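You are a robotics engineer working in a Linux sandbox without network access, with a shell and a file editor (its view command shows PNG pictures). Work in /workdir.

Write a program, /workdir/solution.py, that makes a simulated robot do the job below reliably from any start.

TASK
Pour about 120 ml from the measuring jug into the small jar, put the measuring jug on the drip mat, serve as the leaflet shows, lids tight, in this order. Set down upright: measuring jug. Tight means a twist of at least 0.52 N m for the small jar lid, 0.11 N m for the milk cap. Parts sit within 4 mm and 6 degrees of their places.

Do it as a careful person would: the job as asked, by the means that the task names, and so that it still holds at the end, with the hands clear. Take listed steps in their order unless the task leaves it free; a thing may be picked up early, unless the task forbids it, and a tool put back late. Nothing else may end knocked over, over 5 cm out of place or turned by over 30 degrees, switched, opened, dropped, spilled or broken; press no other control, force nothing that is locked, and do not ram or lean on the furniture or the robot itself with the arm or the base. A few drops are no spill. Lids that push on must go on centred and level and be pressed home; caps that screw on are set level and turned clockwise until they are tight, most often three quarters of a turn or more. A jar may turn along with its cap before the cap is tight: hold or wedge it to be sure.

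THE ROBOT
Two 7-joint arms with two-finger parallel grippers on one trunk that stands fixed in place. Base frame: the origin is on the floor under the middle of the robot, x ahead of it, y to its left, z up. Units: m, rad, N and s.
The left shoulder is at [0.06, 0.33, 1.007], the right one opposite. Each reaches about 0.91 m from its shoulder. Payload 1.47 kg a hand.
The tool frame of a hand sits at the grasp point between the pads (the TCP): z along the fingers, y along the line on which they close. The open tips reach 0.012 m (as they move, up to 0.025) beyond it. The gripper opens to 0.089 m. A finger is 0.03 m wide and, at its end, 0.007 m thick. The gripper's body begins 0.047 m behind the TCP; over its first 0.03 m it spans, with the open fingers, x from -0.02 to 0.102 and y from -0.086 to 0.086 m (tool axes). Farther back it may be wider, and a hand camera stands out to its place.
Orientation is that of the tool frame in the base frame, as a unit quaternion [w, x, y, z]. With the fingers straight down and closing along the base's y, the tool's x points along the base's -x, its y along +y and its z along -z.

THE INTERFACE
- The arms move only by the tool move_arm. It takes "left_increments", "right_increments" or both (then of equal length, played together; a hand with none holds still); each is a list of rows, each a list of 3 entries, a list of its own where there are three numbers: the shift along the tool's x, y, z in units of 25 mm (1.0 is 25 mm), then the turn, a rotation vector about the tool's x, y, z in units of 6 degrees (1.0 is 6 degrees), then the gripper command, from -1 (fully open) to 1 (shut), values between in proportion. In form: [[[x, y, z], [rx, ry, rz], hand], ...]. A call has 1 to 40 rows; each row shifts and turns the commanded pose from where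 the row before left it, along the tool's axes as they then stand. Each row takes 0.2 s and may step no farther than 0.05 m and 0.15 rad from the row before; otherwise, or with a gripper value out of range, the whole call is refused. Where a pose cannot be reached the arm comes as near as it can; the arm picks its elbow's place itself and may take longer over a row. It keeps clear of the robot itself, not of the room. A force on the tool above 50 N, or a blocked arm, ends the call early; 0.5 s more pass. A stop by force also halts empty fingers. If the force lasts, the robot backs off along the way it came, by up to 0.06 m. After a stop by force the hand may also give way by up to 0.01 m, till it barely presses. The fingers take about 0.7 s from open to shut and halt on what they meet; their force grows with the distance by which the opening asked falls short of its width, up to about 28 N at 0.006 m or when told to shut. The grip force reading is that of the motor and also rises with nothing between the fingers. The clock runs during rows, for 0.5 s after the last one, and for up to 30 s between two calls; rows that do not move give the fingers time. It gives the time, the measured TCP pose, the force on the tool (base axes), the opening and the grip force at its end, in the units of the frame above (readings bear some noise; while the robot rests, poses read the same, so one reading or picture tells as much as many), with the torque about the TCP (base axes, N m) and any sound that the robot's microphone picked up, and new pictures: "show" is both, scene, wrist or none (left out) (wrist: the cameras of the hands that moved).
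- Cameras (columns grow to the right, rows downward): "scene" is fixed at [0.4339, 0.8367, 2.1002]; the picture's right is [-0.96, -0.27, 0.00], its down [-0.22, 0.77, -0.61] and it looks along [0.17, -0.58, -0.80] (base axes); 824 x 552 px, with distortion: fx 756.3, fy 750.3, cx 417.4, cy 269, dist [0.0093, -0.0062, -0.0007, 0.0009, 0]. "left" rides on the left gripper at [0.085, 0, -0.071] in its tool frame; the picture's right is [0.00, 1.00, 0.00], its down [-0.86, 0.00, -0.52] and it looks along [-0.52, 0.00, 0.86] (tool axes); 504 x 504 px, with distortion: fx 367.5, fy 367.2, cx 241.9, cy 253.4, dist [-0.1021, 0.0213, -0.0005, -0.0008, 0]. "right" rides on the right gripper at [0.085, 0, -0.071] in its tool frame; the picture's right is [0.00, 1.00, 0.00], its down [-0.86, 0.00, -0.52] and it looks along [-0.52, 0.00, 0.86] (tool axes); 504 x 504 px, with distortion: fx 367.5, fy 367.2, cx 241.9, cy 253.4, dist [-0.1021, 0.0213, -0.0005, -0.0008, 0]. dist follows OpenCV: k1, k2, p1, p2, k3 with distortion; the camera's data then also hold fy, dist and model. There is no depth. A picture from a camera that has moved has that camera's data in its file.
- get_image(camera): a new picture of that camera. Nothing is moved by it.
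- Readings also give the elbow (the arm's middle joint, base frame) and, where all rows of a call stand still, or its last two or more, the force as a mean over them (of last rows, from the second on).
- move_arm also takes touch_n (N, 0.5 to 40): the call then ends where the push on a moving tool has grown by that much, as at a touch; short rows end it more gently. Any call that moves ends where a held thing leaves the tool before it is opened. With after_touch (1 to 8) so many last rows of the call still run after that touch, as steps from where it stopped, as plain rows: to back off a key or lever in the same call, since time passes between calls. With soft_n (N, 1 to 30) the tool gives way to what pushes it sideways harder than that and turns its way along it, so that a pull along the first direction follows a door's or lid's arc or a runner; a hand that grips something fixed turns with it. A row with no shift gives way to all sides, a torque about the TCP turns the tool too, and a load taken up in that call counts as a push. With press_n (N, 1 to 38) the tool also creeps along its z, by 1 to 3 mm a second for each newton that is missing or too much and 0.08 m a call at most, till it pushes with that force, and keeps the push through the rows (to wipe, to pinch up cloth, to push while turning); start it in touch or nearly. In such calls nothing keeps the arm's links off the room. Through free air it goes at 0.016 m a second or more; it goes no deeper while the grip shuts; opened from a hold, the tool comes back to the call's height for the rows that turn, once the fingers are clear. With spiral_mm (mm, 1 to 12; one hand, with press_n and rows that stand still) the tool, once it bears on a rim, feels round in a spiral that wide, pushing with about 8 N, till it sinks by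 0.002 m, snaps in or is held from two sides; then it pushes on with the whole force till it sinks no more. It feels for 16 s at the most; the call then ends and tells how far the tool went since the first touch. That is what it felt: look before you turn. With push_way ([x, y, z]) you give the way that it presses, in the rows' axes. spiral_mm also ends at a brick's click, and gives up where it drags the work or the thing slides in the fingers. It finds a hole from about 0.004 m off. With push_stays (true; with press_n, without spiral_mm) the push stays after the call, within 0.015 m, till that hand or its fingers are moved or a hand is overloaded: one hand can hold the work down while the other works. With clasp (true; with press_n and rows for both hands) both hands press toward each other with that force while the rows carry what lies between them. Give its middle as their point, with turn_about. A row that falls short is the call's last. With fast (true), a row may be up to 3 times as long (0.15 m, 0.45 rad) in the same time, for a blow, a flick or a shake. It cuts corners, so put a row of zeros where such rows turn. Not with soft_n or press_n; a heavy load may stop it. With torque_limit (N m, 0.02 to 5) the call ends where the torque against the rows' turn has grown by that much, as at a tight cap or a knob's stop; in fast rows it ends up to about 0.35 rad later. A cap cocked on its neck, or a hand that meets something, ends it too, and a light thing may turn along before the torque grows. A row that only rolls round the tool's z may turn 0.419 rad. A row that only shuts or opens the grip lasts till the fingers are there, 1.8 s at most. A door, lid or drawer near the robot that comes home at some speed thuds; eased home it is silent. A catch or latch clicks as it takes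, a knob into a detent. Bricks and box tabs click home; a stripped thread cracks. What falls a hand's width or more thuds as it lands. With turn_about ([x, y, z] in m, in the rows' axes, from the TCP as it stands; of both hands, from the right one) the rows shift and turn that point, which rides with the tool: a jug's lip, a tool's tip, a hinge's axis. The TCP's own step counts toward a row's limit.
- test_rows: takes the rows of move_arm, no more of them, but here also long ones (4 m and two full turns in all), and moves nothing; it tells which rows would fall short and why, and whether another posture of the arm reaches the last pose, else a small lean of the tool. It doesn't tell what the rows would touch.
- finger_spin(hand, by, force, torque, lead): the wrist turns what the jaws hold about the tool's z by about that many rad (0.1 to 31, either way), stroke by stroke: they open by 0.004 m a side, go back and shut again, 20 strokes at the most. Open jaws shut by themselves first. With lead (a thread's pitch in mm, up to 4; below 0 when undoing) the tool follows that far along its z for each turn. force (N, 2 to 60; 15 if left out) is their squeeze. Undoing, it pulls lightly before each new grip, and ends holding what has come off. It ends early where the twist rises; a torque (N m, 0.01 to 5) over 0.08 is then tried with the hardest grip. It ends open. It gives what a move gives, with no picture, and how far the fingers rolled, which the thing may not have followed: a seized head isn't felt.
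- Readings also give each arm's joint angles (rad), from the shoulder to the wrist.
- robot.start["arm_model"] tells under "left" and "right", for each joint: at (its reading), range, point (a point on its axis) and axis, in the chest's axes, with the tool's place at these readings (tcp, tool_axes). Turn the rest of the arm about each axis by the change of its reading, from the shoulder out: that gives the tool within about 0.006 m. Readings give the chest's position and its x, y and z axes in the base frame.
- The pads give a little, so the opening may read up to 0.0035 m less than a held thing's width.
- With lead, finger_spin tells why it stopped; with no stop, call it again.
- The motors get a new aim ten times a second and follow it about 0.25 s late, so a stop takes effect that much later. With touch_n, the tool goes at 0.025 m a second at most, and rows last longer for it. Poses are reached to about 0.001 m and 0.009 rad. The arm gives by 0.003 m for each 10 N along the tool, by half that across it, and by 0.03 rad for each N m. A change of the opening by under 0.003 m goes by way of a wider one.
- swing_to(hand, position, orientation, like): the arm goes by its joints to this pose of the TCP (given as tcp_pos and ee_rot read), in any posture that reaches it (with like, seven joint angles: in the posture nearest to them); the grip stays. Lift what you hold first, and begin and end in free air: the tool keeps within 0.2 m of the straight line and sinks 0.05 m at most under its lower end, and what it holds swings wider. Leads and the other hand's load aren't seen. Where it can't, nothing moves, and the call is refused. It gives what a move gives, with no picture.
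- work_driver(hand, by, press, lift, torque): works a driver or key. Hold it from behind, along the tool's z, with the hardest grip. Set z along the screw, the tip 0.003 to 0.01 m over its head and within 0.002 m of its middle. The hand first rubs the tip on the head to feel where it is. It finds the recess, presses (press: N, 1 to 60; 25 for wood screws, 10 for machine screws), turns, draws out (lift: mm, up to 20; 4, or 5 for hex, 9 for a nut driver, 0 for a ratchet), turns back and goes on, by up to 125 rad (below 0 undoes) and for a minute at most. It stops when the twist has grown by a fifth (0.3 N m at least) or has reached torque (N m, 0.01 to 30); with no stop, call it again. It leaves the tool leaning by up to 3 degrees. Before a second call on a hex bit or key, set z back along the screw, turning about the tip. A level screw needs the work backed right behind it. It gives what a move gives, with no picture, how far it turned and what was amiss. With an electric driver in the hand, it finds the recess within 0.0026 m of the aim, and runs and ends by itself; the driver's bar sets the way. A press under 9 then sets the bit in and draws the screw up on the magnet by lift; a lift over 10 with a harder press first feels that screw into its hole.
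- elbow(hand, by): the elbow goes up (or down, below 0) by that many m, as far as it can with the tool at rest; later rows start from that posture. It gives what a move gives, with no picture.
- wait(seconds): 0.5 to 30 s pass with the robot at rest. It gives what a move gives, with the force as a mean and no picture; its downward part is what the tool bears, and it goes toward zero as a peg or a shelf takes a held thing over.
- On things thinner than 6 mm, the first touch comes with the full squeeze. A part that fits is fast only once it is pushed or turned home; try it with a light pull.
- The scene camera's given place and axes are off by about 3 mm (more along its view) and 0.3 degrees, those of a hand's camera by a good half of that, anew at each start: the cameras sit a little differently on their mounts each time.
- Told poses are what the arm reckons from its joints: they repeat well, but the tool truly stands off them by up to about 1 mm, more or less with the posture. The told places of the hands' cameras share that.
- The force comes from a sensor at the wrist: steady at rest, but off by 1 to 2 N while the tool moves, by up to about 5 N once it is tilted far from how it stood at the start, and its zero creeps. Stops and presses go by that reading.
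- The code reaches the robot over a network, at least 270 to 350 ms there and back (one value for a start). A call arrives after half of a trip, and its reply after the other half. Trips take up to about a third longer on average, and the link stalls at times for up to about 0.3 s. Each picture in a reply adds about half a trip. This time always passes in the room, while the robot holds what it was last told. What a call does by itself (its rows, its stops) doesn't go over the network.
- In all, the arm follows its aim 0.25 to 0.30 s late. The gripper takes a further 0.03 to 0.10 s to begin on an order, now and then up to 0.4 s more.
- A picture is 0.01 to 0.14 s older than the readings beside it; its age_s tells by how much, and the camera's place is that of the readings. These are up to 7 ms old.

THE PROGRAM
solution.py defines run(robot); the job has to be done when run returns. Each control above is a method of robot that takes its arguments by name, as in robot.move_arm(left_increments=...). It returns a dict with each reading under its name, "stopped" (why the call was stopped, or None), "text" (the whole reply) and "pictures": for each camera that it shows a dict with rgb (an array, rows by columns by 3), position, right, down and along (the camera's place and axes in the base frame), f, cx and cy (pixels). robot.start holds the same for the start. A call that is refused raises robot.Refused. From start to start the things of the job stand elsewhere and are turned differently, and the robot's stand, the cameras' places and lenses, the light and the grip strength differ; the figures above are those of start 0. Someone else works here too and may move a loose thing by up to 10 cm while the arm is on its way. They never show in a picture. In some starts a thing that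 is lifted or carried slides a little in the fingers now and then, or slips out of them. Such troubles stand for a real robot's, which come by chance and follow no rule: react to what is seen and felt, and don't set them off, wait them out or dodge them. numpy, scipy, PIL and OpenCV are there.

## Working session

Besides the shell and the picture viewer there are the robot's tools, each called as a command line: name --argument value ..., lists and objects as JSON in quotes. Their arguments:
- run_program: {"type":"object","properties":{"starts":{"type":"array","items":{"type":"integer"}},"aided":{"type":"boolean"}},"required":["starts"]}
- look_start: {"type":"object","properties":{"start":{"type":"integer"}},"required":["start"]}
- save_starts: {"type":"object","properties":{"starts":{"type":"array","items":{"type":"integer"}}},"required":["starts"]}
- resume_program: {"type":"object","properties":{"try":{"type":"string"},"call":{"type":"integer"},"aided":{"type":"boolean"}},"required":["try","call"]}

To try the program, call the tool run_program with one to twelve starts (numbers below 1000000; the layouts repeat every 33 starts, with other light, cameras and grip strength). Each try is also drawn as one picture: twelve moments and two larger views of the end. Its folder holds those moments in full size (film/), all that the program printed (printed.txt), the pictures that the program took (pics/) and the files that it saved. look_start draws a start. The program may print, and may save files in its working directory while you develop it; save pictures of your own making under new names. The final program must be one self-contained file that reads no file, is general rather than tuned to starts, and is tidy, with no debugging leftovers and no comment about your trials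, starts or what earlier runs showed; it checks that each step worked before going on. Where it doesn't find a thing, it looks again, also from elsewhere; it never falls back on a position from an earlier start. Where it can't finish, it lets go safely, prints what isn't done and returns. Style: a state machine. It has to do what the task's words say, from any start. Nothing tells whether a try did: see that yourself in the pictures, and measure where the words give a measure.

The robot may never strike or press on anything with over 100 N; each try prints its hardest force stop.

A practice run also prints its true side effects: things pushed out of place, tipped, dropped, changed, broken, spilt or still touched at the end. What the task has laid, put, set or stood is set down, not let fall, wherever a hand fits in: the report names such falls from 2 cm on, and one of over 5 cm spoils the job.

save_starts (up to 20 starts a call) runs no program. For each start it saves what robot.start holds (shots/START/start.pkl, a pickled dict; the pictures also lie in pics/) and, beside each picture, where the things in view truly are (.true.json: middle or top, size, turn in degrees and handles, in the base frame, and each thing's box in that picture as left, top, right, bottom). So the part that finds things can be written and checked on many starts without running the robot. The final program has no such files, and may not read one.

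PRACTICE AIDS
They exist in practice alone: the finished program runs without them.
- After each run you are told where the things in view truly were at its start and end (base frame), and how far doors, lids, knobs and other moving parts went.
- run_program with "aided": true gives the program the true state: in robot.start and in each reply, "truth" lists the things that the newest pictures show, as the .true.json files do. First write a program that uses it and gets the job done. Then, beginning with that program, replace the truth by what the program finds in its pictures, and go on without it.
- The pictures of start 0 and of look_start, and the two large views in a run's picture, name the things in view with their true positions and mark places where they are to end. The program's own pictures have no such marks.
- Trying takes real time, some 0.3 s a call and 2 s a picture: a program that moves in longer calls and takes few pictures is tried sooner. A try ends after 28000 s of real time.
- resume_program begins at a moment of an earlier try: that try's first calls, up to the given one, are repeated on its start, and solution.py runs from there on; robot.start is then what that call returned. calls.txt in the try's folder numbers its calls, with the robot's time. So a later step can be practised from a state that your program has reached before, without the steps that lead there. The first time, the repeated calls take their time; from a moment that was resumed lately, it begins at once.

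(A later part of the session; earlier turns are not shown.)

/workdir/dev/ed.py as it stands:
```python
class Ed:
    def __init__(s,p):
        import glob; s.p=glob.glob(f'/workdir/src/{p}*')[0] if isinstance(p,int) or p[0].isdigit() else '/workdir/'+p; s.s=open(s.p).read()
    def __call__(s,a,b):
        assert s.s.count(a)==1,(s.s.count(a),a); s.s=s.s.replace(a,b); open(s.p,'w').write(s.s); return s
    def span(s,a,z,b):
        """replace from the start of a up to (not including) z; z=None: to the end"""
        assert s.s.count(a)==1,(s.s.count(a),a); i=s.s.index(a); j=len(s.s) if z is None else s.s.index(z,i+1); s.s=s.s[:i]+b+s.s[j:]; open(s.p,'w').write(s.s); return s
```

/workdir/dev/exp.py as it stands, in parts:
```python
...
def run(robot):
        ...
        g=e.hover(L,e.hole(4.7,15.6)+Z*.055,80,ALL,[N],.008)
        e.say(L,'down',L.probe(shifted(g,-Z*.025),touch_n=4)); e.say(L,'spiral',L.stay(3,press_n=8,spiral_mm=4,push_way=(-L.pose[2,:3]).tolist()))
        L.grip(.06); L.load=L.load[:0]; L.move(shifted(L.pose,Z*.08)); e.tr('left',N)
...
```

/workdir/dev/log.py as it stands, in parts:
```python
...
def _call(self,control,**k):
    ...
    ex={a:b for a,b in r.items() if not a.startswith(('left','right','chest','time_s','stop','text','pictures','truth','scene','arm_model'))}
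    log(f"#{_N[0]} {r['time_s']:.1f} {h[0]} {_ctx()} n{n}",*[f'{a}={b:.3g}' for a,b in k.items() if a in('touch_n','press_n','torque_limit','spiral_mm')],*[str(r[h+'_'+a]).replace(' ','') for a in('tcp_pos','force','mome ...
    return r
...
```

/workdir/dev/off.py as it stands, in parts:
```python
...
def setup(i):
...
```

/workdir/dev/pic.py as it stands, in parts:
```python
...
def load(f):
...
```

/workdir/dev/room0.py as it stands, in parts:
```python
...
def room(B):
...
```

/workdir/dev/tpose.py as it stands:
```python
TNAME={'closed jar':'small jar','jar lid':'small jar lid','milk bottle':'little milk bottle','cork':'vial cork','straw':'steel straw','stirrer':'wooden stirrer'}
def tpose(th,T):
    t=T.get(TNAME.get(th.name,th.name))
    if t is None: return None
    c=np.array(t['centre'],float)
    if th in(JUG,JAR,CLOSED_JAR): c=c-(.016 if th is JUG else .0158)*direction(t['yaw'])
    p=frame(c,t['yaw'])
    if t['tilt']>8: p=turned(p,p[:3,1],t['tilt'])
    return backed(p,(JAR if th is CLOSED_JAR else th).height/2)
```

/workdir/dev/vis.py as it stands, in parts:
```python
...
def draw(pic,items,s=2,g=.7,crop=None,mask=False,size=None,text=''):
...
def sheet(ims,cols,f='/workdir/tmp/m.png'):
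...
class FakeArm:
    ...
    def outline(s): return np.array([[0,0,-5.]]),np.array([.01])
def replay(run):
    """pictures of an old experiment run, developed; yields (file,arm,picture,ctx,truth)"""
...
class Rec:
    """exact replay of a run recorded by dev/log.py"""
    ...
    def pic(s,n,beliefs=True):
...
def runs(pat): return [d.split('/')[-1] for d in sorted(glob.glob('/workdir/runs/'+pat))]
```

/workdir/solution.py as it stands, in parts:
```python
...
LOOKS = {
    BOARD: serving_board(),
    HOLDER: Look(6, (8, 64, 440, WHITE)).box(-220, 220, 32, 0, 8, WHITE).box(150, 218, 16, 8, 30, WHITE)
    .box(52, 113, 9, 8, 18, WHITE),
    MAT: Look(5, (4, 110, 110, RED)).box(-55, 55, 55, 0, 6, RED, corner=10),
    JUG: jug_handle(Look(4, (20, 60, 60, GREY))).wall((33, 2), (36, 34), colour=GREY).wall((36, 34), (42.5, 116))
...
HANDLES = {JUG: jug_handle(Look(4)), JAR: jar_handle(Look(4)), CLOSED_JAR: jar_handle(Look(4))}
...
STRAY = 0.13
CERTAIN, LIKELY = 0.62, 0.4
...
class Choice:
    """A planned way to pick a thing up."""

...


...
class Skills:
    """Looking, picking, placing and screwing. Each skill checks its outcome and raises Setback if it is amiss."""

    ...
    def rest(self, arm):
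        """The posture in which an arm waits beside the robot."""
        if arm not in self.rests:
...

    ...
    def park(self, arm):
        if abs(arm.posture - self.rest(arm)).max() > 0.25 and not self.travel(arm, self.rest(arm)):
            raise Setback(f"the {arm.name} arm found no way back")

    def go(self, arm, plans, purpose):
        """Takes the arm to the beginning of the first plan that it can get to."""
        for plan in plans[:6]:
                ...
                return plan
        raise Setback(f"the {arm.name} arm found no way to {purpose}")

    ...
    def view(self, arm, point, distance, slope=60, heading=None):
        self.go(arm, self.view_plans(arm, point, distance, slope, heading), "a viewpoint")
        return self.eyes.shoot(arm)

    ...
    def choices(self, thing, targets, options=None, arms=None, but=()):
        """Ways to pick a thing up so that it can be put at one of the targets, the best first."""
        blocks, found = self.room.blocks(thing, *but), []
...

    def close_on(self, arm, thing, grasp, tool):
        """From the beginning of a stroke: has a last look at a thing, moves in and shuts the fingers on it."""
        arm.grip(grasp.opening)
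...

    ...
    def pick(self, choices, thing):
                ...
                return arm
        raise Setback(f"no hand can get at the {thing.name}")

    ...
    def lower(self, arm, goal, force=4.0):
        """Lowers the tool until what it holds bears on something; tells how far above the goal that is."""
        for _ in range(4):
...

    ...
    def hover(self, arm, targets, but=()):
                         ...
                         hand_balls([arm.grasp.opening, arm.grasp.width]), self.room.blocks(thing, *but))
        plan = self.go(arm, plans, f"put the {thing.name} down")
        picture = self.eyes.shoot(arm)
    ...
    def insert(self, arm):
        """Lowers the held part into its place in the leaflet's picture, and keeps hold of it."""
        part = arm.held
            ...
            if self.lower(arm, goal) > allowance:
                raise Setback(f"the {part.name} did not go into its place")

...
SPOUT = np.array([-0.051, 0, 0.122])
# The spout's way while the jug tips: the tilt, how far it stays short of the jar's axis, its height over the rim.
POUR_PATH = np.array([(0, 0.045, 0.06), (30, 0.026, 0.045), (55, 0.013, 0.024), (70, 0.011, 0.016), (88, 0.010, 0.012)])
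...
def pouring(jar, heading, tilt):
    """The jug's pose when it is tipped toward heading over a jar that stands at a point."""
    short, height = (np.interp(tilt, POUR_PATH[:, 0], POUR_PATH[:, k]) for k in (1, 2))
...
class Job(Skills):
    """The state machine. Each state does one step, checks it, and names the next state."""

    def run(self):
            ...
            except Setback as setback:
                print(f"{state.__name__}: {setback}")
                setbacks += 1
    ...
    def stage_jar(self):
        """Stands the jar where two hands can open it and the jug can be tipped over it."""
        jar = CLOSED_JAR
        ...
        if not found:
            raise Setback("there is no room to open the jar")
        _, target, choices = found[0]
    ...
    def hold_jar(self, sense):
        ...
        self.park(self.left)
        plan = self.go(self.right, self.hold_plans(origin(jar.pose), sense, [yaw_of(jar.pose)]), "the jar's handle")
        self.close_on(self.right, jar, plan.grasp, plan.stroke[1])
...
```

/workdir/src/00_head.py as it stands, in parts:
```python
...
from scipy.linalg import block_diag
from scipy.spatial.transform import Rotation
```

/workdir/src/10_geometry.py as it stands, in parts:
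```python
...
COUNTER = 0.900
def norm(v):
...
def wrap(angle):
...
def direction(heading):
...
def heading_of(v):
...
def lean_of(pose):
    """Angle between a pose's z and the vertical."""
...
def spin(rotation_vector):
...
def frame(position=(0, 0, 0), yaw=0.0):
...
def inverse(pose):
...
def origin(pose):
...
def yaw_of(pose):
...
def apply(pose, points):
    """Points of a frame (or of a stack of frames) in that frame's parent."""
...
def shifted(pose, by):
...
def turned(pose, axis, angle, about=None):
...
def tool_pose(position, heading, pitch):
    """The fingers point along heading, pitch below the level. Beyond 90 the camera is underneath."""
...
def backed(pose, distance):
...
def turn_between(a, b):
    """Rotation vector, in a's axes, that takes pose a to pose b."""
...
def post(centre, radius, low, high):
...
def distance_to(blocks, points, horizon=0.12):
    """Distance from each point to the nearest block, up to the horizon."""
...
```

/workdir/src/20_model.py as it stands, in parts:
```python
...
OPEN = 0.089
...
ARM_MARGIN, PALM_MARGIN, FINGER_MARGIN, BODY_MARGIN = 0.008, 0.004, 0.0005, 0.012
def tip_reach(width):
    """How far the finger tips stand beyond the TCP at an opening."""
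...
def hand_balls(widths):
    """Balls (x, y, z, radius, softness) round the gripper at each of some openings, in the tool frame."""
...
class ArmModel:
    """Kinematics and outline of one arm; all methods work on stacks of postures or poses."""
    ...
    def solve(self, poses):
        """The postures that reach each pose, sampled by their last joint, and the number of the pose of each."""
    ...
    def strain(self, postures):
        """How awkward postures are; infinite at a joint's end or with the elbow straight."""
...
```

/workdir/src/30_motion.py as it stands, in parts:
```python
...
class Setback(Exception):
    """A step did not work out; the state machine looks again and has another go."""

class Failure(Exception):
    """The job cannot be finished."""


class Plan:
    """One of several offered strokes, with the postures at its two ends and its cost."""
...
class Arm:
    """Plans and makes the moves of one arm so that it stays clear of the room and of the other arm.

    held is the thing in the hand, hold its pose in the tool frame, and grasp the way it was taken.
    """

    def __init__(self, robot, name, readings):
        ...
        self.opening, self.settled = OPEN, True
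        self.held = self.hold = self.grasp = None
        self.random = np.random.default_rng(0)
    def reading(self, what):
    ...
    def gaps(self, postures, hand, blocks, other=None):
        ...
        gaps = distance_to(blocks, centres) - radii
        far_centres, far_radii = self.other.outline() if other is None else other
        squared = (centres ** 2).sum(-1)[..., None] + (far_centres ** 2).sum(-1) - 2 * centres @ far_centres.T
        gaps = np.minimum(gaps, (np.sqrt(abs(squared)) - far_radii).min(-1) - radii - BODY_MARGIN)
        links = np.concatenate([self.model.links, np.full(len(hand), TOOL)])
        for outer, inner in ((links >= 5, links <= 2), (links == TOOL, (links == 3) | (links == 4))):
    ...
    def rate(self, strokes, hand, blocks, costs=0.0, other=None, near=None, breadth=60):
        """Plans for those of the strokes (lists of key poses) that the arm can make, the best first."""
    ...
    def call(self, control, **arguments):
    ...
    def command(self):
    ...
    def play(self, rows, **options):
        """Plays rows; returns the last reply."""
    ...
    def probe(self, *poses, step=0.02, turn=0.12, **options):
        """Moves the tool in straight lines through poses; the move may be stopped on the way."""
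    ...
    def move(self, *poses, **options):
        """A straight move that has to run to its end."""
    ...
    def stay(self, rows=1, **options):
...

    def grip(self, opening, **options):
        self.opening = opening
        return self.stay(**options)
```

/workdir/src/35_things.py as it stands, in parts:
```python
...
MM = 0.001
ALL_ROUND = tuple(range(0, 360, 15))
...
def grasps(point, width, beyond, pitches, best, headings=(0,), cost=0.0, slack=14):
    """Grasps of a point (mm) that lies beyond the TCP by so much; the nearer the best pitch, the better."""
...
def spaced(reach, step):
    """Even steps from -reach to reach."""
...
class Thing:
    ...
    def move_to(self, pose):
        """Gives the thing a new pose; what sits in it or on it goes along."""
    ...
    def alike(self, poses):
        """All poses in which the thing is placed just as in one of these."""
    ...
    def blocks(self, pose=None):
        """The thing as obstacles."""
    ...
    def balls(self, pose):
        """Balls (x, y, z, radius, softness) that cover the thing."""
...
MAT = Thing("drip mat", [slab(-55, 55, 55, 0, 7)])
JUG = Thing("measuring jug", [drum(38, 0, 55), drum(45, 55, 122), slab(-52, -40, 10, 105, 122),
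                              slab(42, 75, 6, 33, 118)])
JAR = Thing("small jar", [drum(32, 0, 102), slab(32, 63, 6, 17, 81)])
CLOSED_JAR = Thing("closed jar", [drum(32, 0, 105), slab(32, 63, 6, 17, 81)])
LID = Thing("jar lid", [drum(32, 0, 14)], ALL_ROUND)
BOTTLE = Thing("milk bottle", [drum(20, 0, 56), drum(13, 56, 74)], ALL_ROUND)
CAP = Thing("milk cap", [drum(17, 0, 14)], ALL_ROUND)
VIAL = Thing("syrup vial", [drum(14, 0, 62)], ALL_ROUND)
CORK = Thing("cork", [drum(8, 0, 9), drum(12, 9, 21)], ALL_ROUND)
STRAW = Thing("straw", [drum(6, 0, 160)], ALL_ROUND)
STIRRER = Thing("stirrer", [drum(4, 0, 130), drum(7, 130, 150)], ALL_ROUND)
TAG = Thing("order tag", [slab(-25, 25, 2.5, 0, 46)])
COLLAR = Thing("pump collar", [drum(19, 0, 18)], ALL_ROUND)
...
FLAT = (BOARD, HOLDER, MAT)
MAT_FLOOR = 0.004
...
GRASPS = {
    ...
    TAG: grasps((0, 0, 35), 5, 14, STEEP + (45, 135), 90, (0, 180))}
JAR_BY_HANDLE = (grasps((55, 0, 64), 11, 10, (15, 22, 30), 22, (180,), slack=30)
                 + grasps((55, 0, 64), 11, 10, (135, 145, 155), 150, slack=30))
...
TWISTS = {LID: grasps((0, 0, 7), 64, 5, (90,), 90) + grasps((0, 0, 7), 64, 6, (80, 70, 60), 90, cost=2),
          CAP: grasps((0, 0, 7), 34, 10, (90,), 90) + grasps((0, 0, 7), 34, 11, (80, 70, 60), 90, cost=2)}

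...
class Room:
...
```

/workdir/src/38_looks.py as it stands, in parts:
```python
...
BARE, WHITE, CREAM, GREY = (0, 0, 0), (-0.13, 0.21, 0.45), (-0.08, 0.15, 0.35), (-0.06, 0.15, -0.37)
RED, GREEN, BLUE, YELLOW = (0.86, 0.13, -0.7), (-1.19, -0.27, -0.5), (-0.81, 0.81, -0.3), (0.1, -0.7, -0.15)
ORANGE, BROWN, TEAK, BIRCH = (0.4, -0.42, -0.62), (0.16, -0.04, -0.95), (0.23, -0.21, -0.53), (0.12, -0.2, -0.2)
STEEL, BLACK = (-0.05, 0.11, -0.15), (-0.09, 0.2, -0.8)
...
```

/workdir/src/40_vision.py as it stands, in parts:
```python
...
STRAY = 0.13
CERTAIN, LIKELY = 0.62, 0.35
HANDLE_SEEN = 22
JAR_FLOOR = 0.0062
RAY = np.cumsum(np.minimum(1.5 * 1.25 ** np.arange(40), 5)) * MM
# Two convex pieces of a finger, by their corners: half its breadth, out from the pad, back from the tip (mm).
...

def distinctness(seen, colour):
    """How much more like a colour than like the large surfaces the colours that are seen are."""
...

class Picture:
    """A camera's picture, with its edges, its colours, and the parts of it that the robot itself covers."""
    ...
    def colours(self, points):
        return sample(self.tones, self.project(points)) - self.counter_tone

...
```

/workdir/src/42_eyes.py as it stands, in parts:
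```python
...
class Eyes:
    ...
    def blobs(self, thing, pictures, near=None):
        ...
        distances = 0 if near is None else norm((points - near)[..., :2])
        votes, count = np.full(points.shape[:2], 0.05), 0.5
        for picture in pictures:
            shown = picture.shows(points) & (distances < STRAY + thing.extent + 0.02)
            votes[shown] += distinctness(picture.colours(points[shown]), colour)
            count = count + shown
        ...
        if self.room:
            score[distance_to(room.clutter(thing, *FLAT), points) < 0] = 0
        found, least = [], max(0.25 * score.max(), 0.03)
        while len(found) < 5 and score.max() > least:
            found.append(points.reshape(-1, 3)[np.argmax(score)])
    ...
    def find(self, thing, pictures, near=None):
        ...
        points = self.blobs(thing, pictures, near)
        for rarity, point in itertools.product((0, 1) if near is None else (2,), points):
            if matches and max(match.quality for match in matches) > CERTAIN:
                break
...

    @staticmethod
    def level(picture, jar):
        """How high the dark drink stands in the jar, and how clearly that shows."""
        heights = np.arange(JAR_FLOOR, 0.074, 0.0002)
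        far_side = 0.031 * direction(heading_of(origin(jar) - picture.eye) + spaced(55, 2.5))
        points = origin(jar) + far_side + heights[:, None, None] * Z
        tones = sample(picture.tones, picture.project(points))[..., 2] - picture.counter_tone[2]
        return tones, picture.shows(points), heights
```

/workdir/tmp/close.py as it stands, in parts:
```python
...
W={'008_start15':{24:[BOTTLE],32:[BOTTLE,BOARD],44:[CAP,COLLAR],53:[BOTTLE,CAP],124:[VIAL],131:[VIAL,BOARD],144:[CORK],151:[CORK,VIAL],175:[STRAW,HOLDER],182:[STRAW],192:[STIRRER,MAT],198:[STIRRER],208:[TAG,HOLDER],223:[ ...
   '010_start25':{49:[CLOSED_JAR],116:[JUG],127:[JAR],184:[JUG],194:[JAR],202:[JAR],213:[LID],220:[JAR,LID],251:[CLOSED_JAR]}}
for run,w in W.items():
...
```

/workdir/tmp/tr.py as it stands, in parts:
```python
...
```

View /workdir/tmp/m.png

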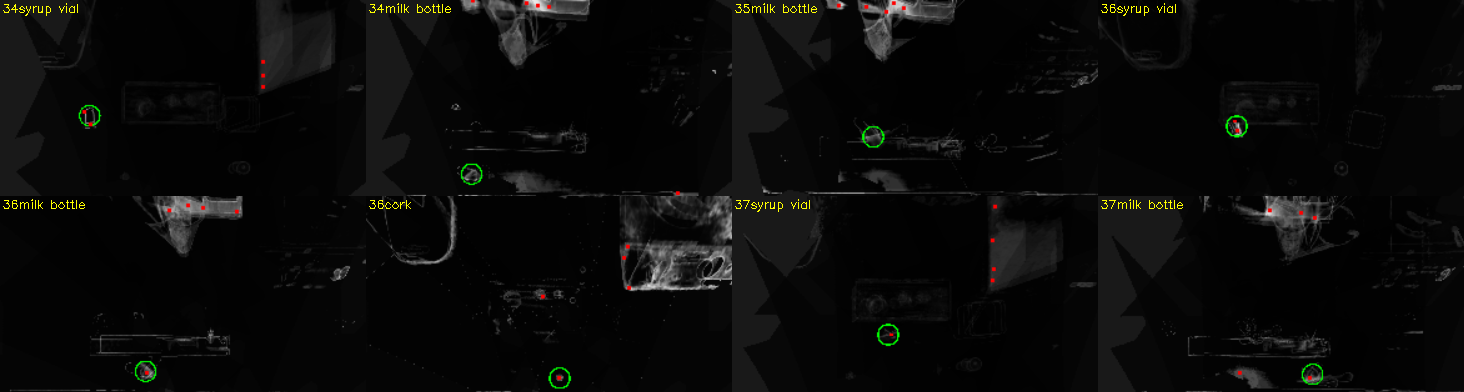

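```bash
cd /workdir && cat > tmp/col2.py <<'E'
exec(open('/workdir/dev/vis.py').read())
np.set_printoptions(precision=2)
for run in runs('011*3[479]'):
    R=Rec(run); N=len(R.recs); pics=[R.pic(n) for n in range(1,N+1)]
    print(run[-2:],*[(p.colours(VIAL.middle).round(2).tolist(),sample(p.rgb,p.project(VIAL.middle)).astype(int).tolist()) for p in pics if p.shows(VIAL.middle)])
E
python tmp/col2.py | sed -E 's/(\.[0-9]{2})[0-9]+/\1/g'
```

```text
34 ([0.51, -1.35, -0.79], [78, 38, 2]) ([0.50, -1.40, -0.67], [92, 46, 3]) ([0.52, -1.15, -1.04], [60, 28, 2])
37 ([-0.10, 0.15, 0.10], [85, 78, 65]) ([0.28, -0.21, -0.66], [53, 27, 9]) ([-0.10, 0.18, 0.55], [166, 153, 135])
39 ([0.5, -1.12, -0.70], [84, 39, 4]) ([0.51, -0.98, -0.81], [71, 32, 3]) ([0.5, -1.33, -0.76], [92, 43, 4]) ([0.51, -1.39, -0.76], [92, 42, 3]) ([0.50, -0.97, -0.85], [75, 34, 6]) ([0.50, -0.93, -0.81], [66, 29, 3])
```

```bash
cd /workdir && python - <<'E'
import sys; sys.path.insert(0,'dev'); from ed import Ed
e=Ed(38); e("(0.1, -0.7, -0.15)","(0.1, -0.6, -0.15)"); e("(0.4, -0.42, -0.62)","(0.5, -0.6, -0.7)")
e=Ed(40)
e("        return sample(self.tones, self.project(points)) - self.counter_tone","        return np.maximum(sample(self.tones, self.project(points)) - self.counter_tone, (-9, -0.6, -9))")
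e.span("def distinctness","class Picture",'''def distinctness(seen, colour, background):
    """How much more like a colour than like their background the colours that are seen are."""
    lead = likeness(seen, colour) - likeness(seen, background)
    return np.clip(lead / (1.01 - likeness(np.array(colour), background)), 0, 1)


''')
e=Ed(42)
e('''        votes, count = np.full(points.shape[:2], 0.05), 0.5
''','''        background = np.zeros(points.shape) + BARE
        for flat in (BOARD, HOLDER) if thing not in FLAT else ():
            background[distance_to(flat.blocks(), points * (1, 1, 0) + COUNTER * Z) < 0.008] = LOOKS[flat].core[3]
        votes, count = np.zeros(points.shape[:2]), 0.5
''')
e("colours(points[shown]), colour)","colours(points[shown]), colour, background[shown])")
e('''            score[distance_to(room.clutter(thing, *FLAT), points) < 0] = 0
        found, least = [], max(0.25 * score.max(), 0.03)
        while len(found) < 5 and''','''            score *= 0.25 + distance_to(room.fixed, points) / 0.16
            score[distance_to(room.clutter(thing, *FLAT), points) < 0] = 0
        found, least = [], max(0.25 * score.max(), 0.02)
        while len(found) < 6 and''')
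E
python tmp/blob.py
```

```text
34 | p vial [0] 0.42/0.21 | bottle [0] 0.40/0.28 | cork [0] 0.37/0.13
35 | p vial [0] 0.37/0.21 | bottle [] 0.18/0.25 | cork [0] 0.44/0.14
36 | p vial [0] 0.36/0.21 | bottle [0] 0.40/0.30 | cork [0] 0.42/0.19
37 | p vial [0] 0.25/0.20 | bottle [0] 0.30/0.24 | cork [0] 0.31/0.09
38 | p vial [0] 0.30/0.21 | bottle [0] 0.38/0.23 | cork [0] 0.18/0.13
39 | p vial [0] 0.46/0.35 | bottle [1] 0.38/0.48 | cork [0] 0.38/0.10
40 | p vial [0] 0.41/0.22 | bottle [0] 0.37/0.27 | cork [0] 0.43/0.13
47 | p vial [0] 0.47/0.28 | bottle [1] 0.30/0.33 | cork [0] 0.41/0.11
52 | p vial [0] 0.26/0.20 | bottle [0] 0.42/0.25 | cork [0] 0.14/0.11
55 | p vial [0, 2] 0.36/0.25 | bottle [0] 0.42/0.26 | cork [0] 0.44/0.16
60 | p vial [] 0.44/0.29 | bottle [0] 0.38/0.32 | cork [0] 0.43/0.16
61 | p vial [0] 0.44/0.20 | bottle [1] 0.40/0.25 | cork [0] 0.40/0.14
```

```bash
cd /workdir && python - <<'E'
import sys; sys.path.insert(0,'dev'); from ed import Ed
e=Ed(42)
e("points * (1, 1, 0) + COUNTER * Z) < 0.008]","points * (1, 1, 0) + COUNTER * Z) < 0.025]")
e("patch_of(0.022, 0.0025)","patch_of(0.012 + thing.extent / 2.5, 0.003)")
Ed(40)("lead = likeness(seen, colour) - likeness(seen, background)","lead = likeness(seen, colour) - np.maximum(likeness(seen, background), likeness(seen, BARE))")
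E
python tmp/blob.py
```

```text
34 | p vial [0] 0.42/0.25 | bottle [0] 0.40/0.20 | cork [0] 0.37/0.12
35 | p vial [0] 0.37/0.21 | bottle [] 0.10/0.25 | cork [0] 0.44/0.13
36 | p vial [0, 2] 0.40/0.21 | bottle [0] 0.40/0.17 | cork [0] 0.42/0.16
37 | p vial [0] 0.24/0.20 | bottle [0] 0.30/0.19 | cork [0] 0.31/0.09
38 | p vial [0] 0.33/0.14 | bottle [0] 0.38/0.15 | cork [0] 0.13/0.13
39 | p vial [0] 0.46/0.36 | bottle [1] 0.38/0.48 | cork [0] 0.40/0.09
40 | p vial [0] 0.41/0.22 | bottle [0] 0.37/0.18 | cork [0] 0.43/0.11
47 | p vial [0] 0.48/0.28 | bottle [1] 0.30/0.33 | cork [0] 0.41/0.11
52 | p vial [0] 0.26/0.20 | bottle [0] 0.44/0.14 | cork [0] 0.14/0.09
55 | p vial [0] 0.40/0.28 | bottle [0] 0.42/0.14 | cork [0] 0.49/0.11
60 | p vial [] 0.44/0.29 | bottle [0] 0.39/0.32 | cork [0] 0.44/0.09
61 | p vial [0] 0.42/0.18 | bottle [1] 0.41/0.17 | cork [0] 0.41/0.12
```

```bash
cd /workdir && cat > tmp/lev.py <<'E'
exec(open('/workdir/dev/vis.py').read())
ims=[]; strips=[]
for f,e,a,pic,ctx,T in replay('010_start25'):
    n=int(f.split('/')[-1][:3])
    if a.name=='right' and 127<=n<=185:
        jar=frame((.3742,-.1542,.9)); t,sh,h=e.level(pic,jar); s=np.clip(200+t*90,0,255).astype(np.uint8)[::-1]; strips.append(cv2.cvtColor(s,cv2.COLOR_GRAY2BGR))
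        if len(strips) in(7,10,15,20): ims.append(draw(pic,[],crop=apply(jar,[(0,0,-.005),(0,0,.13)]),size=339))
sheet([np.hstack(ims),np.hstack(strips)],1)
E
python tmp/lev.py
```

```text
(no output)
```

View /workdir/tmp/m.png

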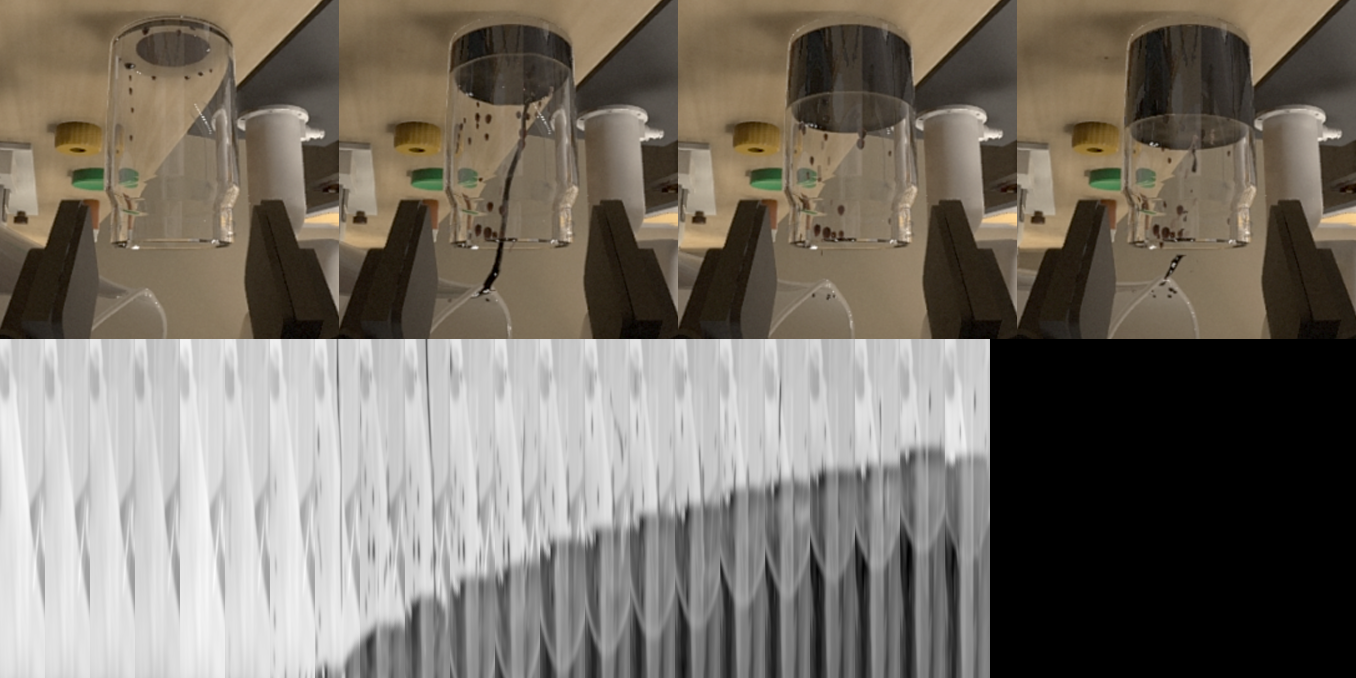

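```bash
cd /workdir && python - <<'E'
import sys; sys.path.insert(0,'dev'); from ed import Ed
e=Ed(42)
e.span('''    @staticmethod
    def level''',None,'''    @staticmethod
    def filling(picture):
        """How many ml of the dark drink a picture from the side shows in the jar; None if it shows no surface."""
        depths = np.arange(-8, 350) * 0.0002
        far_side = 0.031 * direction(heading_of(JAR.middle - picture.eye) + spaced(55, 2.5))
        points = origin(JAR.pose) + far_side + (JAR_FLOOR + depths[:, None, None]) * Z
        light, shown = sample(picture.tones, picture.project(points))[..., 2], picture.shows(points)
        steps = np.percentile((light[16:] - light[:-16]) * (shown[16:] & shown[:-16]), 45, axis=1)
        steps = np.convolve(steps, np.ones(7) / 7, "same")
        return depths[8 + np.argmax(steps)] * JAR_ML_PER_M if steps.max() > 0.15 else None
''')
e("max(0.25 * score.max(), 0.02)\n        while len(found) < 6 and","max(0.15 * score.max(), 0.02)\n        while len(found) < 16 and")
e('''        for rarity, point in itertools.product((0, 1) if near is None else (2,), points):
''','''        rounds = [(0, 3 if thing in FLAT else 16), (1, 4)] if near is None else [(2, 3), (0, 30)]
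        for rarity, point in ((rarity, point) for rarity, count in rounds for point in points[:count]):
''')
Ed(40)("JAR_FLOOR = 0.0062\n","JAR_FLOOR, JAR_ML_PER_M = 0.0062, 2720\n")
E
cat > tmp/lev.py <<'E'
exec(open('/workdir/dev/vis.py').read())
for f,e,a,pic,ctx,T in replay('010_start25'):
    n=int(f.split('/')[-1][:3])
    if a.name=='right' and 127<=n<=185:
        JAR.pose=frame((.3742,-.1542,.9)); v=e.filling(pic); print(n,v and round(v,1),(pic.eye*1000).round(1) if n>170 else '',end='; ')
E
python tmp/lev.py; (python tmp/det2.py '011*3?' > tmp/a.txt & python tmp/det2.py '011*[456]?' > tmp/b.txt; wait); cat tmp/a.txt tmp/b.txt | sed 's/dyaw 0 //; s/ True//' | grep -v -e mean -e '^..c' -e '^.. \['
```

```text
127 None ; 131 None ; 133 None ; 135 None ; 137 None ; 140 None ; 142 None ; 145 6.0 ; 147 28.3 ; 150 43.5 ; 152 54.4 ; 154 62.0 ; 156 75.1 ; 160 80.5 ; 162 89.2 ; 164 93.6 ; 166 103.4 ; 168 107.2 ; 171 112.6 [ 428.3 -358.6 1017.8]; 173 115.9 [ 428.2 -358.6 1017.8]; 175 125.1 [ 428.2 -358.6 1017.8]; 181 120.8 [ 428.2 -358.7 1017.8]; 34 syrup vial [ 0.1  0.6 -0.1] lean 90/90 q 0.70 0.86 len 373 2.4s
35 milk bottle [437.7  93.5 -25. ] lean 90/0 q 0.42 0.43 len 364 2.8s
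36 syrup vial [-4.5 -5.4  9. ] lean 90/46 q 0.38 0.59 len 596 3.5s
38 cork [-0.   0.2  0.5] lean 180/180 q 0.70 0.59 len 632 1.7s
39 syrup vial [0.4 0.4 0.1] lean 90/90 q 0.74 0.88 len 1145 1.2s
39 milk cap [0.2 0.4 1.1] lean 29/26 q 0.79 0.63 len 522 1.0s
39 milk bottle [-0.7 -0.6 -0.1] lean 90/90 q 0.78 0.76 len 404 2.6s
47 syrup vial [-0.2  0.2  0. ] lean 90/90 q 0.75 0.87 len 1147 1.2s
52 milk cap [-1.1 -0.8 -0.7] lean 27/27 q 0.71 0.83 len 508 0.9s
52 cork [-0.2 -0.3  0.5] lean 180/180 q 0.67 0.58 len 679 1.6s
55 syrup vial [ 14.8  -3.1 -16.1] lean 90/48 q 0.36 0.53 len 574 4.7s
60 syrup vial [-0.3  0.1  0. ] lean 90/90 q 0.68 0.88 len 936 1.3s
60 milk bottle [ 0.6 -0.9 -0. ] lean 90/90 q 0.71 0.79 len 449 1.8s
61 milk bottle [-0.3  0.1 -0.1] lean 90/90 q 0.85 0.77 len 469 1.8s
```

```bash
cd /workdir && cat > tmp/b35.py <<'E'
exec(open('/workdir/dev/vis.py').read())
R=Rec('011_start35'); e=R.eyes; pics=R.first[1:]+[R.pic(n) for n in range(1,7)]; ims=[]; t=BOTTLE
for o in e.finder(t,pics).outlines(t.pose):
    ims.append(draw(o.picture,[],crop=o.points,size=200)); print(o.picture.colours(apply(t.pose,.022*Z)),o.picture.colours(apply(HOLDER.pose,(-.1,0,.008))),o.closeness())
m=e.track(t,pics,t.pose); print(m.lines,m.colours,t.middle); c=t.middle; t.pose=None
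print([((b-c)*1000).round().tolist() for b in e.blobs(t,pics)])
sheet(ims,7)
E
python tmp/b35.py
```

```text
[-0.112  0.187  0.602] [-0.131  0.218  0.388] 0.7094396451147427
[-0.1    0.167  0.573] [-0.114  0.208  0.37 ] 0.6583584226516374
[-0.11   0.163  0.284] [-0.14   0.227  0.655] 0.8335857477467604
[-0.096  0.152  0.328] [-0.134  0.219  0.544] 0.7289516804067844
[-0.104  0.174  0.713] [-0.147  0.3   -4.219] 0.6951458170463832
0.7447561783344325 0.7914521750482789 [0.508 0.128 0.945]
[[-188.0, 338.0, -23.0], [-188.0, 46.0, -23.0], [-188.0, -506.0, -23.0], [-188.0, 86.0, -23.0], [-188.0, -278.0, -23.0], [-188.0, 170.0, -23.0], [-188.0, 130.0, -23.0], [428.0, 126.0, -23.0], [400.0, -238.0, -23.0], [-188.0, -242.0, -23.0], [-20.0, -342.0, -23.0], [400.0, -202.0, -23.0], [404.0, -142.0, -23.0], [-188.0, -314.0, -23.0], [-188.0, -206.0, -23.0], [-188.0, -138.0, -23.0]]
```

View /workdir/tmp/m.png

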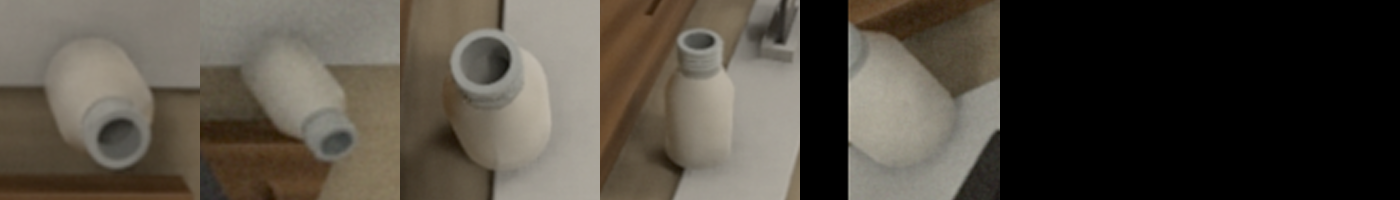

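```bash
cd /workdir && python - <<'E'
import sys; sys.path.insert(0,'dev'); from ed import Ed
e=Ed(42)
e('''        if not LOOKS[thing].core:
            return [] if near is None else sorted(near + patch_of(STRAY, 0.05), key=lambda point: norm(point - near))
''','')
e('''            score[distance_to(room.clutter(thing, *FLAT), points) < 0] = 0
''','''            score[:5] = score[distance_to(room.clutter(thing, *FLAT), points) < 0] = 0
''')
e("len(found) < 16","len(found) < 8")
e.span("        points = self.blobs(thing, pictures, near)","            if matches and max",'''        for rarity, point in self.leads(thing, pictures, near):
''')
e('''    def find(self''','''    def leads(self, thing, pictures, near):
        """Where to look for a thing and in how rare a stance: by its colour first, then where colour does not tell."""
        blobs = self.blobs(thing, pictures, near) if LOOKS[thing].core else []
        if near is not None:
            around = sorted(near + patch_of(STRAY, 0.04), key=lambda point: norm(point - near))
            return [(2, point) for point in blobs[:3]] + [(0, point) for point in around if thing not in FLAT]
        if thing in FLAT:
            return [(0, point) for point in blobs[:3]] + [(1, point) for point in blobs[:1]]
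        along_holder = [apply(HOLDER.pose, (x, y, 0.03)) for x in spaced(0.21, 0.035) for y in (-0.02, 0.02)]
        return [(0, point) for point in blobs] + [(1, point) for point in blobs[:4]] + [
            (0, point) for point in along_holder]

    def find(self''')
E
python tmp/det2.py '011*35' | sed 's/dyaw 0 //; s/ True//' | grep -v -e '^..c' -e '^.. \[' | grep -e bottle
```

```text
milk bottle     1 mean [ 0.26 -0.74  0.09  0.  ] sd [0. 0. 0. 0.] min [0.76 0.79 0.76] med [0.76 0.79 0.76 0.65]
```

```bash
cd /workdir && python - <<'E'
import sys; sys.path.insert(0,'dev'); from ed import Ed
e=Ed(30)
e('''class Failure(Exception):
    """The job cannot be finished."""


''','')
e('''    held is the thing in the hand, hold its pose in the tool frame, and grasp the way it was taken.
''','''    held is the thing in the hand, hold its pose in the tool frame, and grasp the way it was taken.
    While the hand is at close quarters with something, way_out is the shift that gets it clear.
''')
e("self.held = self.hold = self.grasp = None","self.held = self.hold = self.grasp = self.way_out = None")
e.span("        far_centres, far_radii = self.other","        links = np.concatenate([self.model.links",'''        other = self.other.outline() if other is None else other
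        gaps = np.minimum(gaps, distance_to_balls(*other, centres) - radii - BODY_MARGIN)
''')
e('''    def grip(self, opening, **options):
        self.opening = opening
        return self.stay(**options)
''','''    def grip(self, opening):
        if opening != self.opening:
            self.opening = opening
            self.stay()

    def withdraw(self):
        if self.way_out is not None:
            way_out, self.way_out = self.way_out, None
            self.move(shifted(self.pose, way_out), step=0.01)

    def check_grip(self):
        if self.held and self.width < max(self.grasp.width - 0.008, self.grasp.width / 2):
            raise Setback(f"the {self.held.name} slipped out of the fingers")
''')
e=Ed(10)
e.s+='''

def distance_to_balls(centres, radii, points):
    """Distance from each point to the nearest of some balls."""
    flat = points.reshape(-1, 3)
    parts = [(cdist(part, centres) - radii).min(1) for part in np.array_split(flat, 1 + len(flat) // 4000)]
    return np.concatenate(parts).reshape(points.shape[:-1])
'''; open(e.p,'w').write(e.s)
Ed('00')("from scipy.spatial.transform","from scipy.spatial.distance import cdist\nfrom scipy.spatial.transform")
e=Ed(35)
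e('''JAR_BY_HANDLE = (''','''# Grasps of a part that lies or leans, from deep to shallow, and of one that stands on its head.
SLANTED = (45, 135, 30, 150, 60, 120)
FALLEN = {part: [grasp for rank, beyond in enumerate(depths)
                 for grasp in grasps((0, 0, z), width, beyond, pitches, 90, headings, cost=1.5 * rank)]
          for part, z, width, depths, pitches, headings in [
              (BOTTLE, 30, 40, (8, 13, 18, 22), SLANTED + (90,), (0,)),
              (VIAL, 28, 28, (14, 18, 22, 26), SLANTED + (90,), (0,)), (CORK, 12, 24, (25, 27, 29), SLANTED, (0,)),
              (CAP, 7, 34, (19, 21, 23), (90, 75, 105), (0,)), (LID, 7, 64, (14.5, 17, 19), (90, 80, 100), (0,)),
              (STRAW, 110, 12, (27, 29, 31, 33), SLANTED[:4], (0,)), (STIRRER, 133, 14, (26, 28, 30, 32), SLANTED[:4], (0,)),
              (TAG, 28, 50, (30, 32, 34, 36), SLANTED[:4], (90, 270))]}
FALLEN[CAP] += grasps((0, 0, 14.5), 34, 19, (45, 135), 90, cost=4)
FALLEN[LID] += grasps((0, 0, 19.5), 64, 7.5, (45, 135), 90, cost=4)
FLIPPED = {CORK: grasps((0, 0, 5), 24, 17.5, (-45, -135), -90), CAP: grasps((0, 0, -1.5), 34, 17.5, (-45, -135), -90),
           LID: grasps((0, 0, -5.5), 64, 7.5, (-45, -135), -90)}
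JAR_BY_HANDLE = (''')
e('''CAP: grasps((0, 0, 7), 34, 10, (90,), 90) + grasps((0, 0, 7), 34, 11, (80, 70, 60), 90, cost=2)}''','''CAP: grasps((0, 0, 7), 34, 13, (90,), 90) + grasps((0, 0, 7), 34, 14, (80, 70, 60), 90, cost=2)}''')
e=Ed(40)
e("CERTAIN, LIKELY = 0.62, 0.35","CERTAIN, SURE, LIKELY = 0.62, 0.52, 0.35")
e=Ed(42)
e.span('''    @staticmethod
    def filling''',None,'''    @staticmethod
    def surfaces(picture):
        """For each of FILLINGS, how clearly a picture from the side shows the surface of a dark drink in the jar."""
        far_side = 0.031 * direction(heading_of(JAR.middle - picture.eye) + spaced(55, 2.5))
        points = origin(JAR.pose) + far_side + (JAR_FLOOR + FILLINGS[:, None, None] / JAR_ML_PER_M) * Z
        above, below = (picture.colours(points + rise * Z)[..., 2] for rise in (0.0015, -0.0015))
        shown = picture.shows(points + 0.002 * Z) & picture.shows(points - 0.002 * Z)
        return np.convolve(np.percentile((above - below) * shown, 45, axis=1), np.ones(7) / 7, "same")
''')
Ed(40)("0.0062, 2720\n","0.0062, 2700\nFILLINGS = np.arange(0, 190, 0.5)\n")
E
cat > src/45_skills.py <<'E'


# ------------------------------------------------------------------------------------------------- skills

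APPROACH, HOVER, HEADROOM = 0.06, 0.045, 0.165
CAMERA_PLACE, CAMERA_PITCH = np.array([0.085, 0, -0.071]), 31
# The points, as offsets from the board, at which the left and the right hand look to see the whole counter.
OVERVIEW = [[(0.15, 0.08), (-0.14, 0.0), (-0.13, 0.27)], [(0.14, -0.1), (-0.15, -0.1), (-0.14, -0.37)]]
# Where a part is tried, one after the other, round the place where its hole is seen.
FEELERS = np.vstack([0 * X, 0.001 * direction(np.arange(6) * 60), 0.002 * direction(np.arange(9) * 40)])


class Choice:
    """A planned way to pick a thing up."""

    def __init__(self, arm, grasp, plan, cost):
        self.arm, self.grasp, self.plan, self.cost = arm, grasp, plan, cost


def cheapest(options):
    return sorted(options, key=lambda option: option.cost)


def joined(outlines):
    return tuple(np.concatenate(part) for part in zip(*outlines))


def squeeze(arm, thing, grasp):
    arm.grip(0)
    if not -0.006 < arm.width - grasp.width < 0.004 or arm.width < grasp.width / 2:
        raise Astray(thing, f"the fingers shut to {arm.width / MM:.0f} mm")


def reach_in(arm, thing, tool):
    """Moves the open fingers round a thing, feeling for anything in their way."""
    for force in 7, 12:
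        if not arm.probe(tool, step=0.005, touch_n=force)["stopped"] or norm(origin(arm.pose) - origin(tool)) < 0.0025:
            return
    raise Astray(thing, "the fingers met something on their way")


class Astray(Setback):
    """A thing is not as it was believed to be, and has to be looked for."""

    def __init__(self, thing, sign):
        super().__init__(f"the {thing.name} is in doubt: {sign}")
        self.thing = thing


class Twist:
    """A hand at a lid, which it turns stroke by stroke about the vertical through its centre."""

    def __init__(self, arm, thing, plan, centre):
        self.arm, self.thing, self.grasp, self.centre = arm, thing, plan.grasp, centre
        self.sense, self.sweep = np.sign(plan.sweep), abs(plan.sweep)
        self.start = shifted(plan.stroke[1], centre - origin(plan.stroke[1] @ inverse(plan.grasp.tool)))
        self.idle = 0.0

    @property
    def angle(self):
        """How far the hand has come in this stroke."""
        return (self.sense * yaw_of(self.arm.pose @ inverse(self.start)) + 60) % 360 - 60

    @property
    def resistance(self):
        """The torque against the turn."""
        lever = origin(self.arm.pose) - self.centre
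        return -self.sense * (self.arm.reading("moment") + np.cross(lever, self.arm.reading("force")))[2] - self.idle

    def grip(self, rise=0.0):
        """Takes a new grip at the beginning of the stroke."""
        self.arm.grip(self.grasp.opening)
        self.arm.way_out = HOVER * Z
        if abs(self.angle) > 2:
            self.turn(-self.angle)
        reach_in(self.arm, self.thing, shifted(self.start, rise * Z))
        self.idle += self.resistance
        squeeze(self.arm, self.thing, self.grasp)

    def turn(self, angle, pace=8, lead=0.0, **options):
        """Turns by pace degrees a row and rises by lead a turn; tells whether the turn was stopped."""
        arm, count = self.arm, int(np.ceil(abs(angle) / pace))
        up = arm.pose[2, :3]
        if "press_n" in options:
            options["push_way"] = (-up).tolist()
        row = [(up * angle / count * lead / 360 / 0.025).tolist(), (up * self.sense * angle / count / 6).tolist(),
               arm.command()]
        pivot = apply(inverse(arm.pose), np.append(self.centre[:2], arm.pose[2, 3]))
        return bool(arm.play([row] * count, turn_about=pivot.tolist(), **options)["stopped"])

    def leave(self):
        self.arm.grip(self.grasp.opening)
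        self.arm.withdraw()


class Skills:
    """Looking, picking, placing and screwing. Each skill checks its outcome and raises Setback if it is amiss."""

    def __init__(self, robot):
        self.robot = robot
        readings = dict(robot.start)
        self.left, self.right = self.arms = [Arm(robot, name, readings) for name in ("left", "right")]
        self.left.other, self.right.other = self.right, self.left
        self.eyes = Eyes(robot, self.arms)
        self.room = None
        self.rests = {arm: self.rest_posture(arm.model) for arm in self.arms}

    def holding(self, thing):
        return next((arm for arm in self.arms if arm.held is thing), None)

    # Getting about

    @staticmethod
    def rest_posture(model):
        """The posture in which an arm waits beside the robot."""
        postures = model.solve(tool_pose((0.2, 0.62 * model.side, 1.22), 50 * model.side, 90)[None])[0]
        return postures[np.argmin(model.strain(postures) + abs(postures[:, [2, 4]]).sum(1))]

    def resting(self, arm):
        """The outline of an arm once it has made room."""
        return arm.outline() if arm.held else arm.outline(self.rests[arm], hand_balls([OPEN]))

    def travel(self, arm, posture):
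        upright = None
        if arm.held and lean_of(arm.pose @ arm.hold) < 15 and lean_of(arm.model.tool(posture) @ arm.hold) < 15:
            upright = (arm.hold[:3, 2], 22 if arm.held in (JUG, JAR) else 50)
        return arm.travel(posture, self.room.blocks(), upright)

    def park(self, arm):
        if not arm.held and abs(arm.posture - self.rests[arm]).max() > 0.25 and not self.travel(arm, self.rests[arm]):
            raise Setback(f"the {arm.name} arm found no way back")

    def go(self, arm, plans, purpose):
        """Takes the arm to the beginning of the first plan that it can get to."""
        for plan in plans[:6]:
            if self.travel(arm, plan.first):
                arm.check_grip()
                return plan
        raise Setback(f"the {arm.name} arm found no way to {purpose}")

    # Looking

    def view_plans(self, arm, point, distance, slope, heading, other):
        """Plans that give the hand's camera a clear view of a point, down by slope and along heading if it can."""
        target = frame(-CAMERA_PLACE - distance * spin(-np.radians(CAMERA_PITCH) * Y) @ Z)
        tools, costs = [], []
        for way, extra in itertools.product(ALL_ROUND, (0, -slope / 4, 12)):
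            tools += [tool_pose(point, way, slope + extra - CAMERA_PITCH) @ target,
                      tool_pose(point, way + 180, 180 - slope - extra - CAMERA_PITCH) @ target]
            costs += 2 * [abs(extra) / 12 + (0 if heading is None else abs(wrap(way - heading)) / 30)]
        tools = np.array(tools)
        sights = point + (apply(tools, CAMERA_PLACE) - point)[:, None] * np.linspace(1, -0.6, 33)[:, None]
        subjects = [thing for thing in THINGS if thing.pose is not None and norm((thing.middle - point)[:2]) < 0.02]
        blocked = np.minimum(distance_to(self.room.clutter(*subjects, *FLAT), sights),
                             distance_to_balls(*other, sights)) < 0.02
        costs += 4 * blocked[:, :18].any(1) + 1.0 * blocked[:, 22:].any(1)
        return arm.rate(tools[:, None], hand_balls([OPEN]), self.room.blocks(), costs, other, breadth=30)

    def look_at(self, point, distance, slope, turn=None, arms=None):
        """A picture of a point by the free hand that suits best, turned so far from the view out of its shoulder."""
        options = []
        for arm in (arm for arm in arms or self.arms if not arm.held):
            heading = None if turn is None else heading_of(point - arm.model.shoulder) + turn
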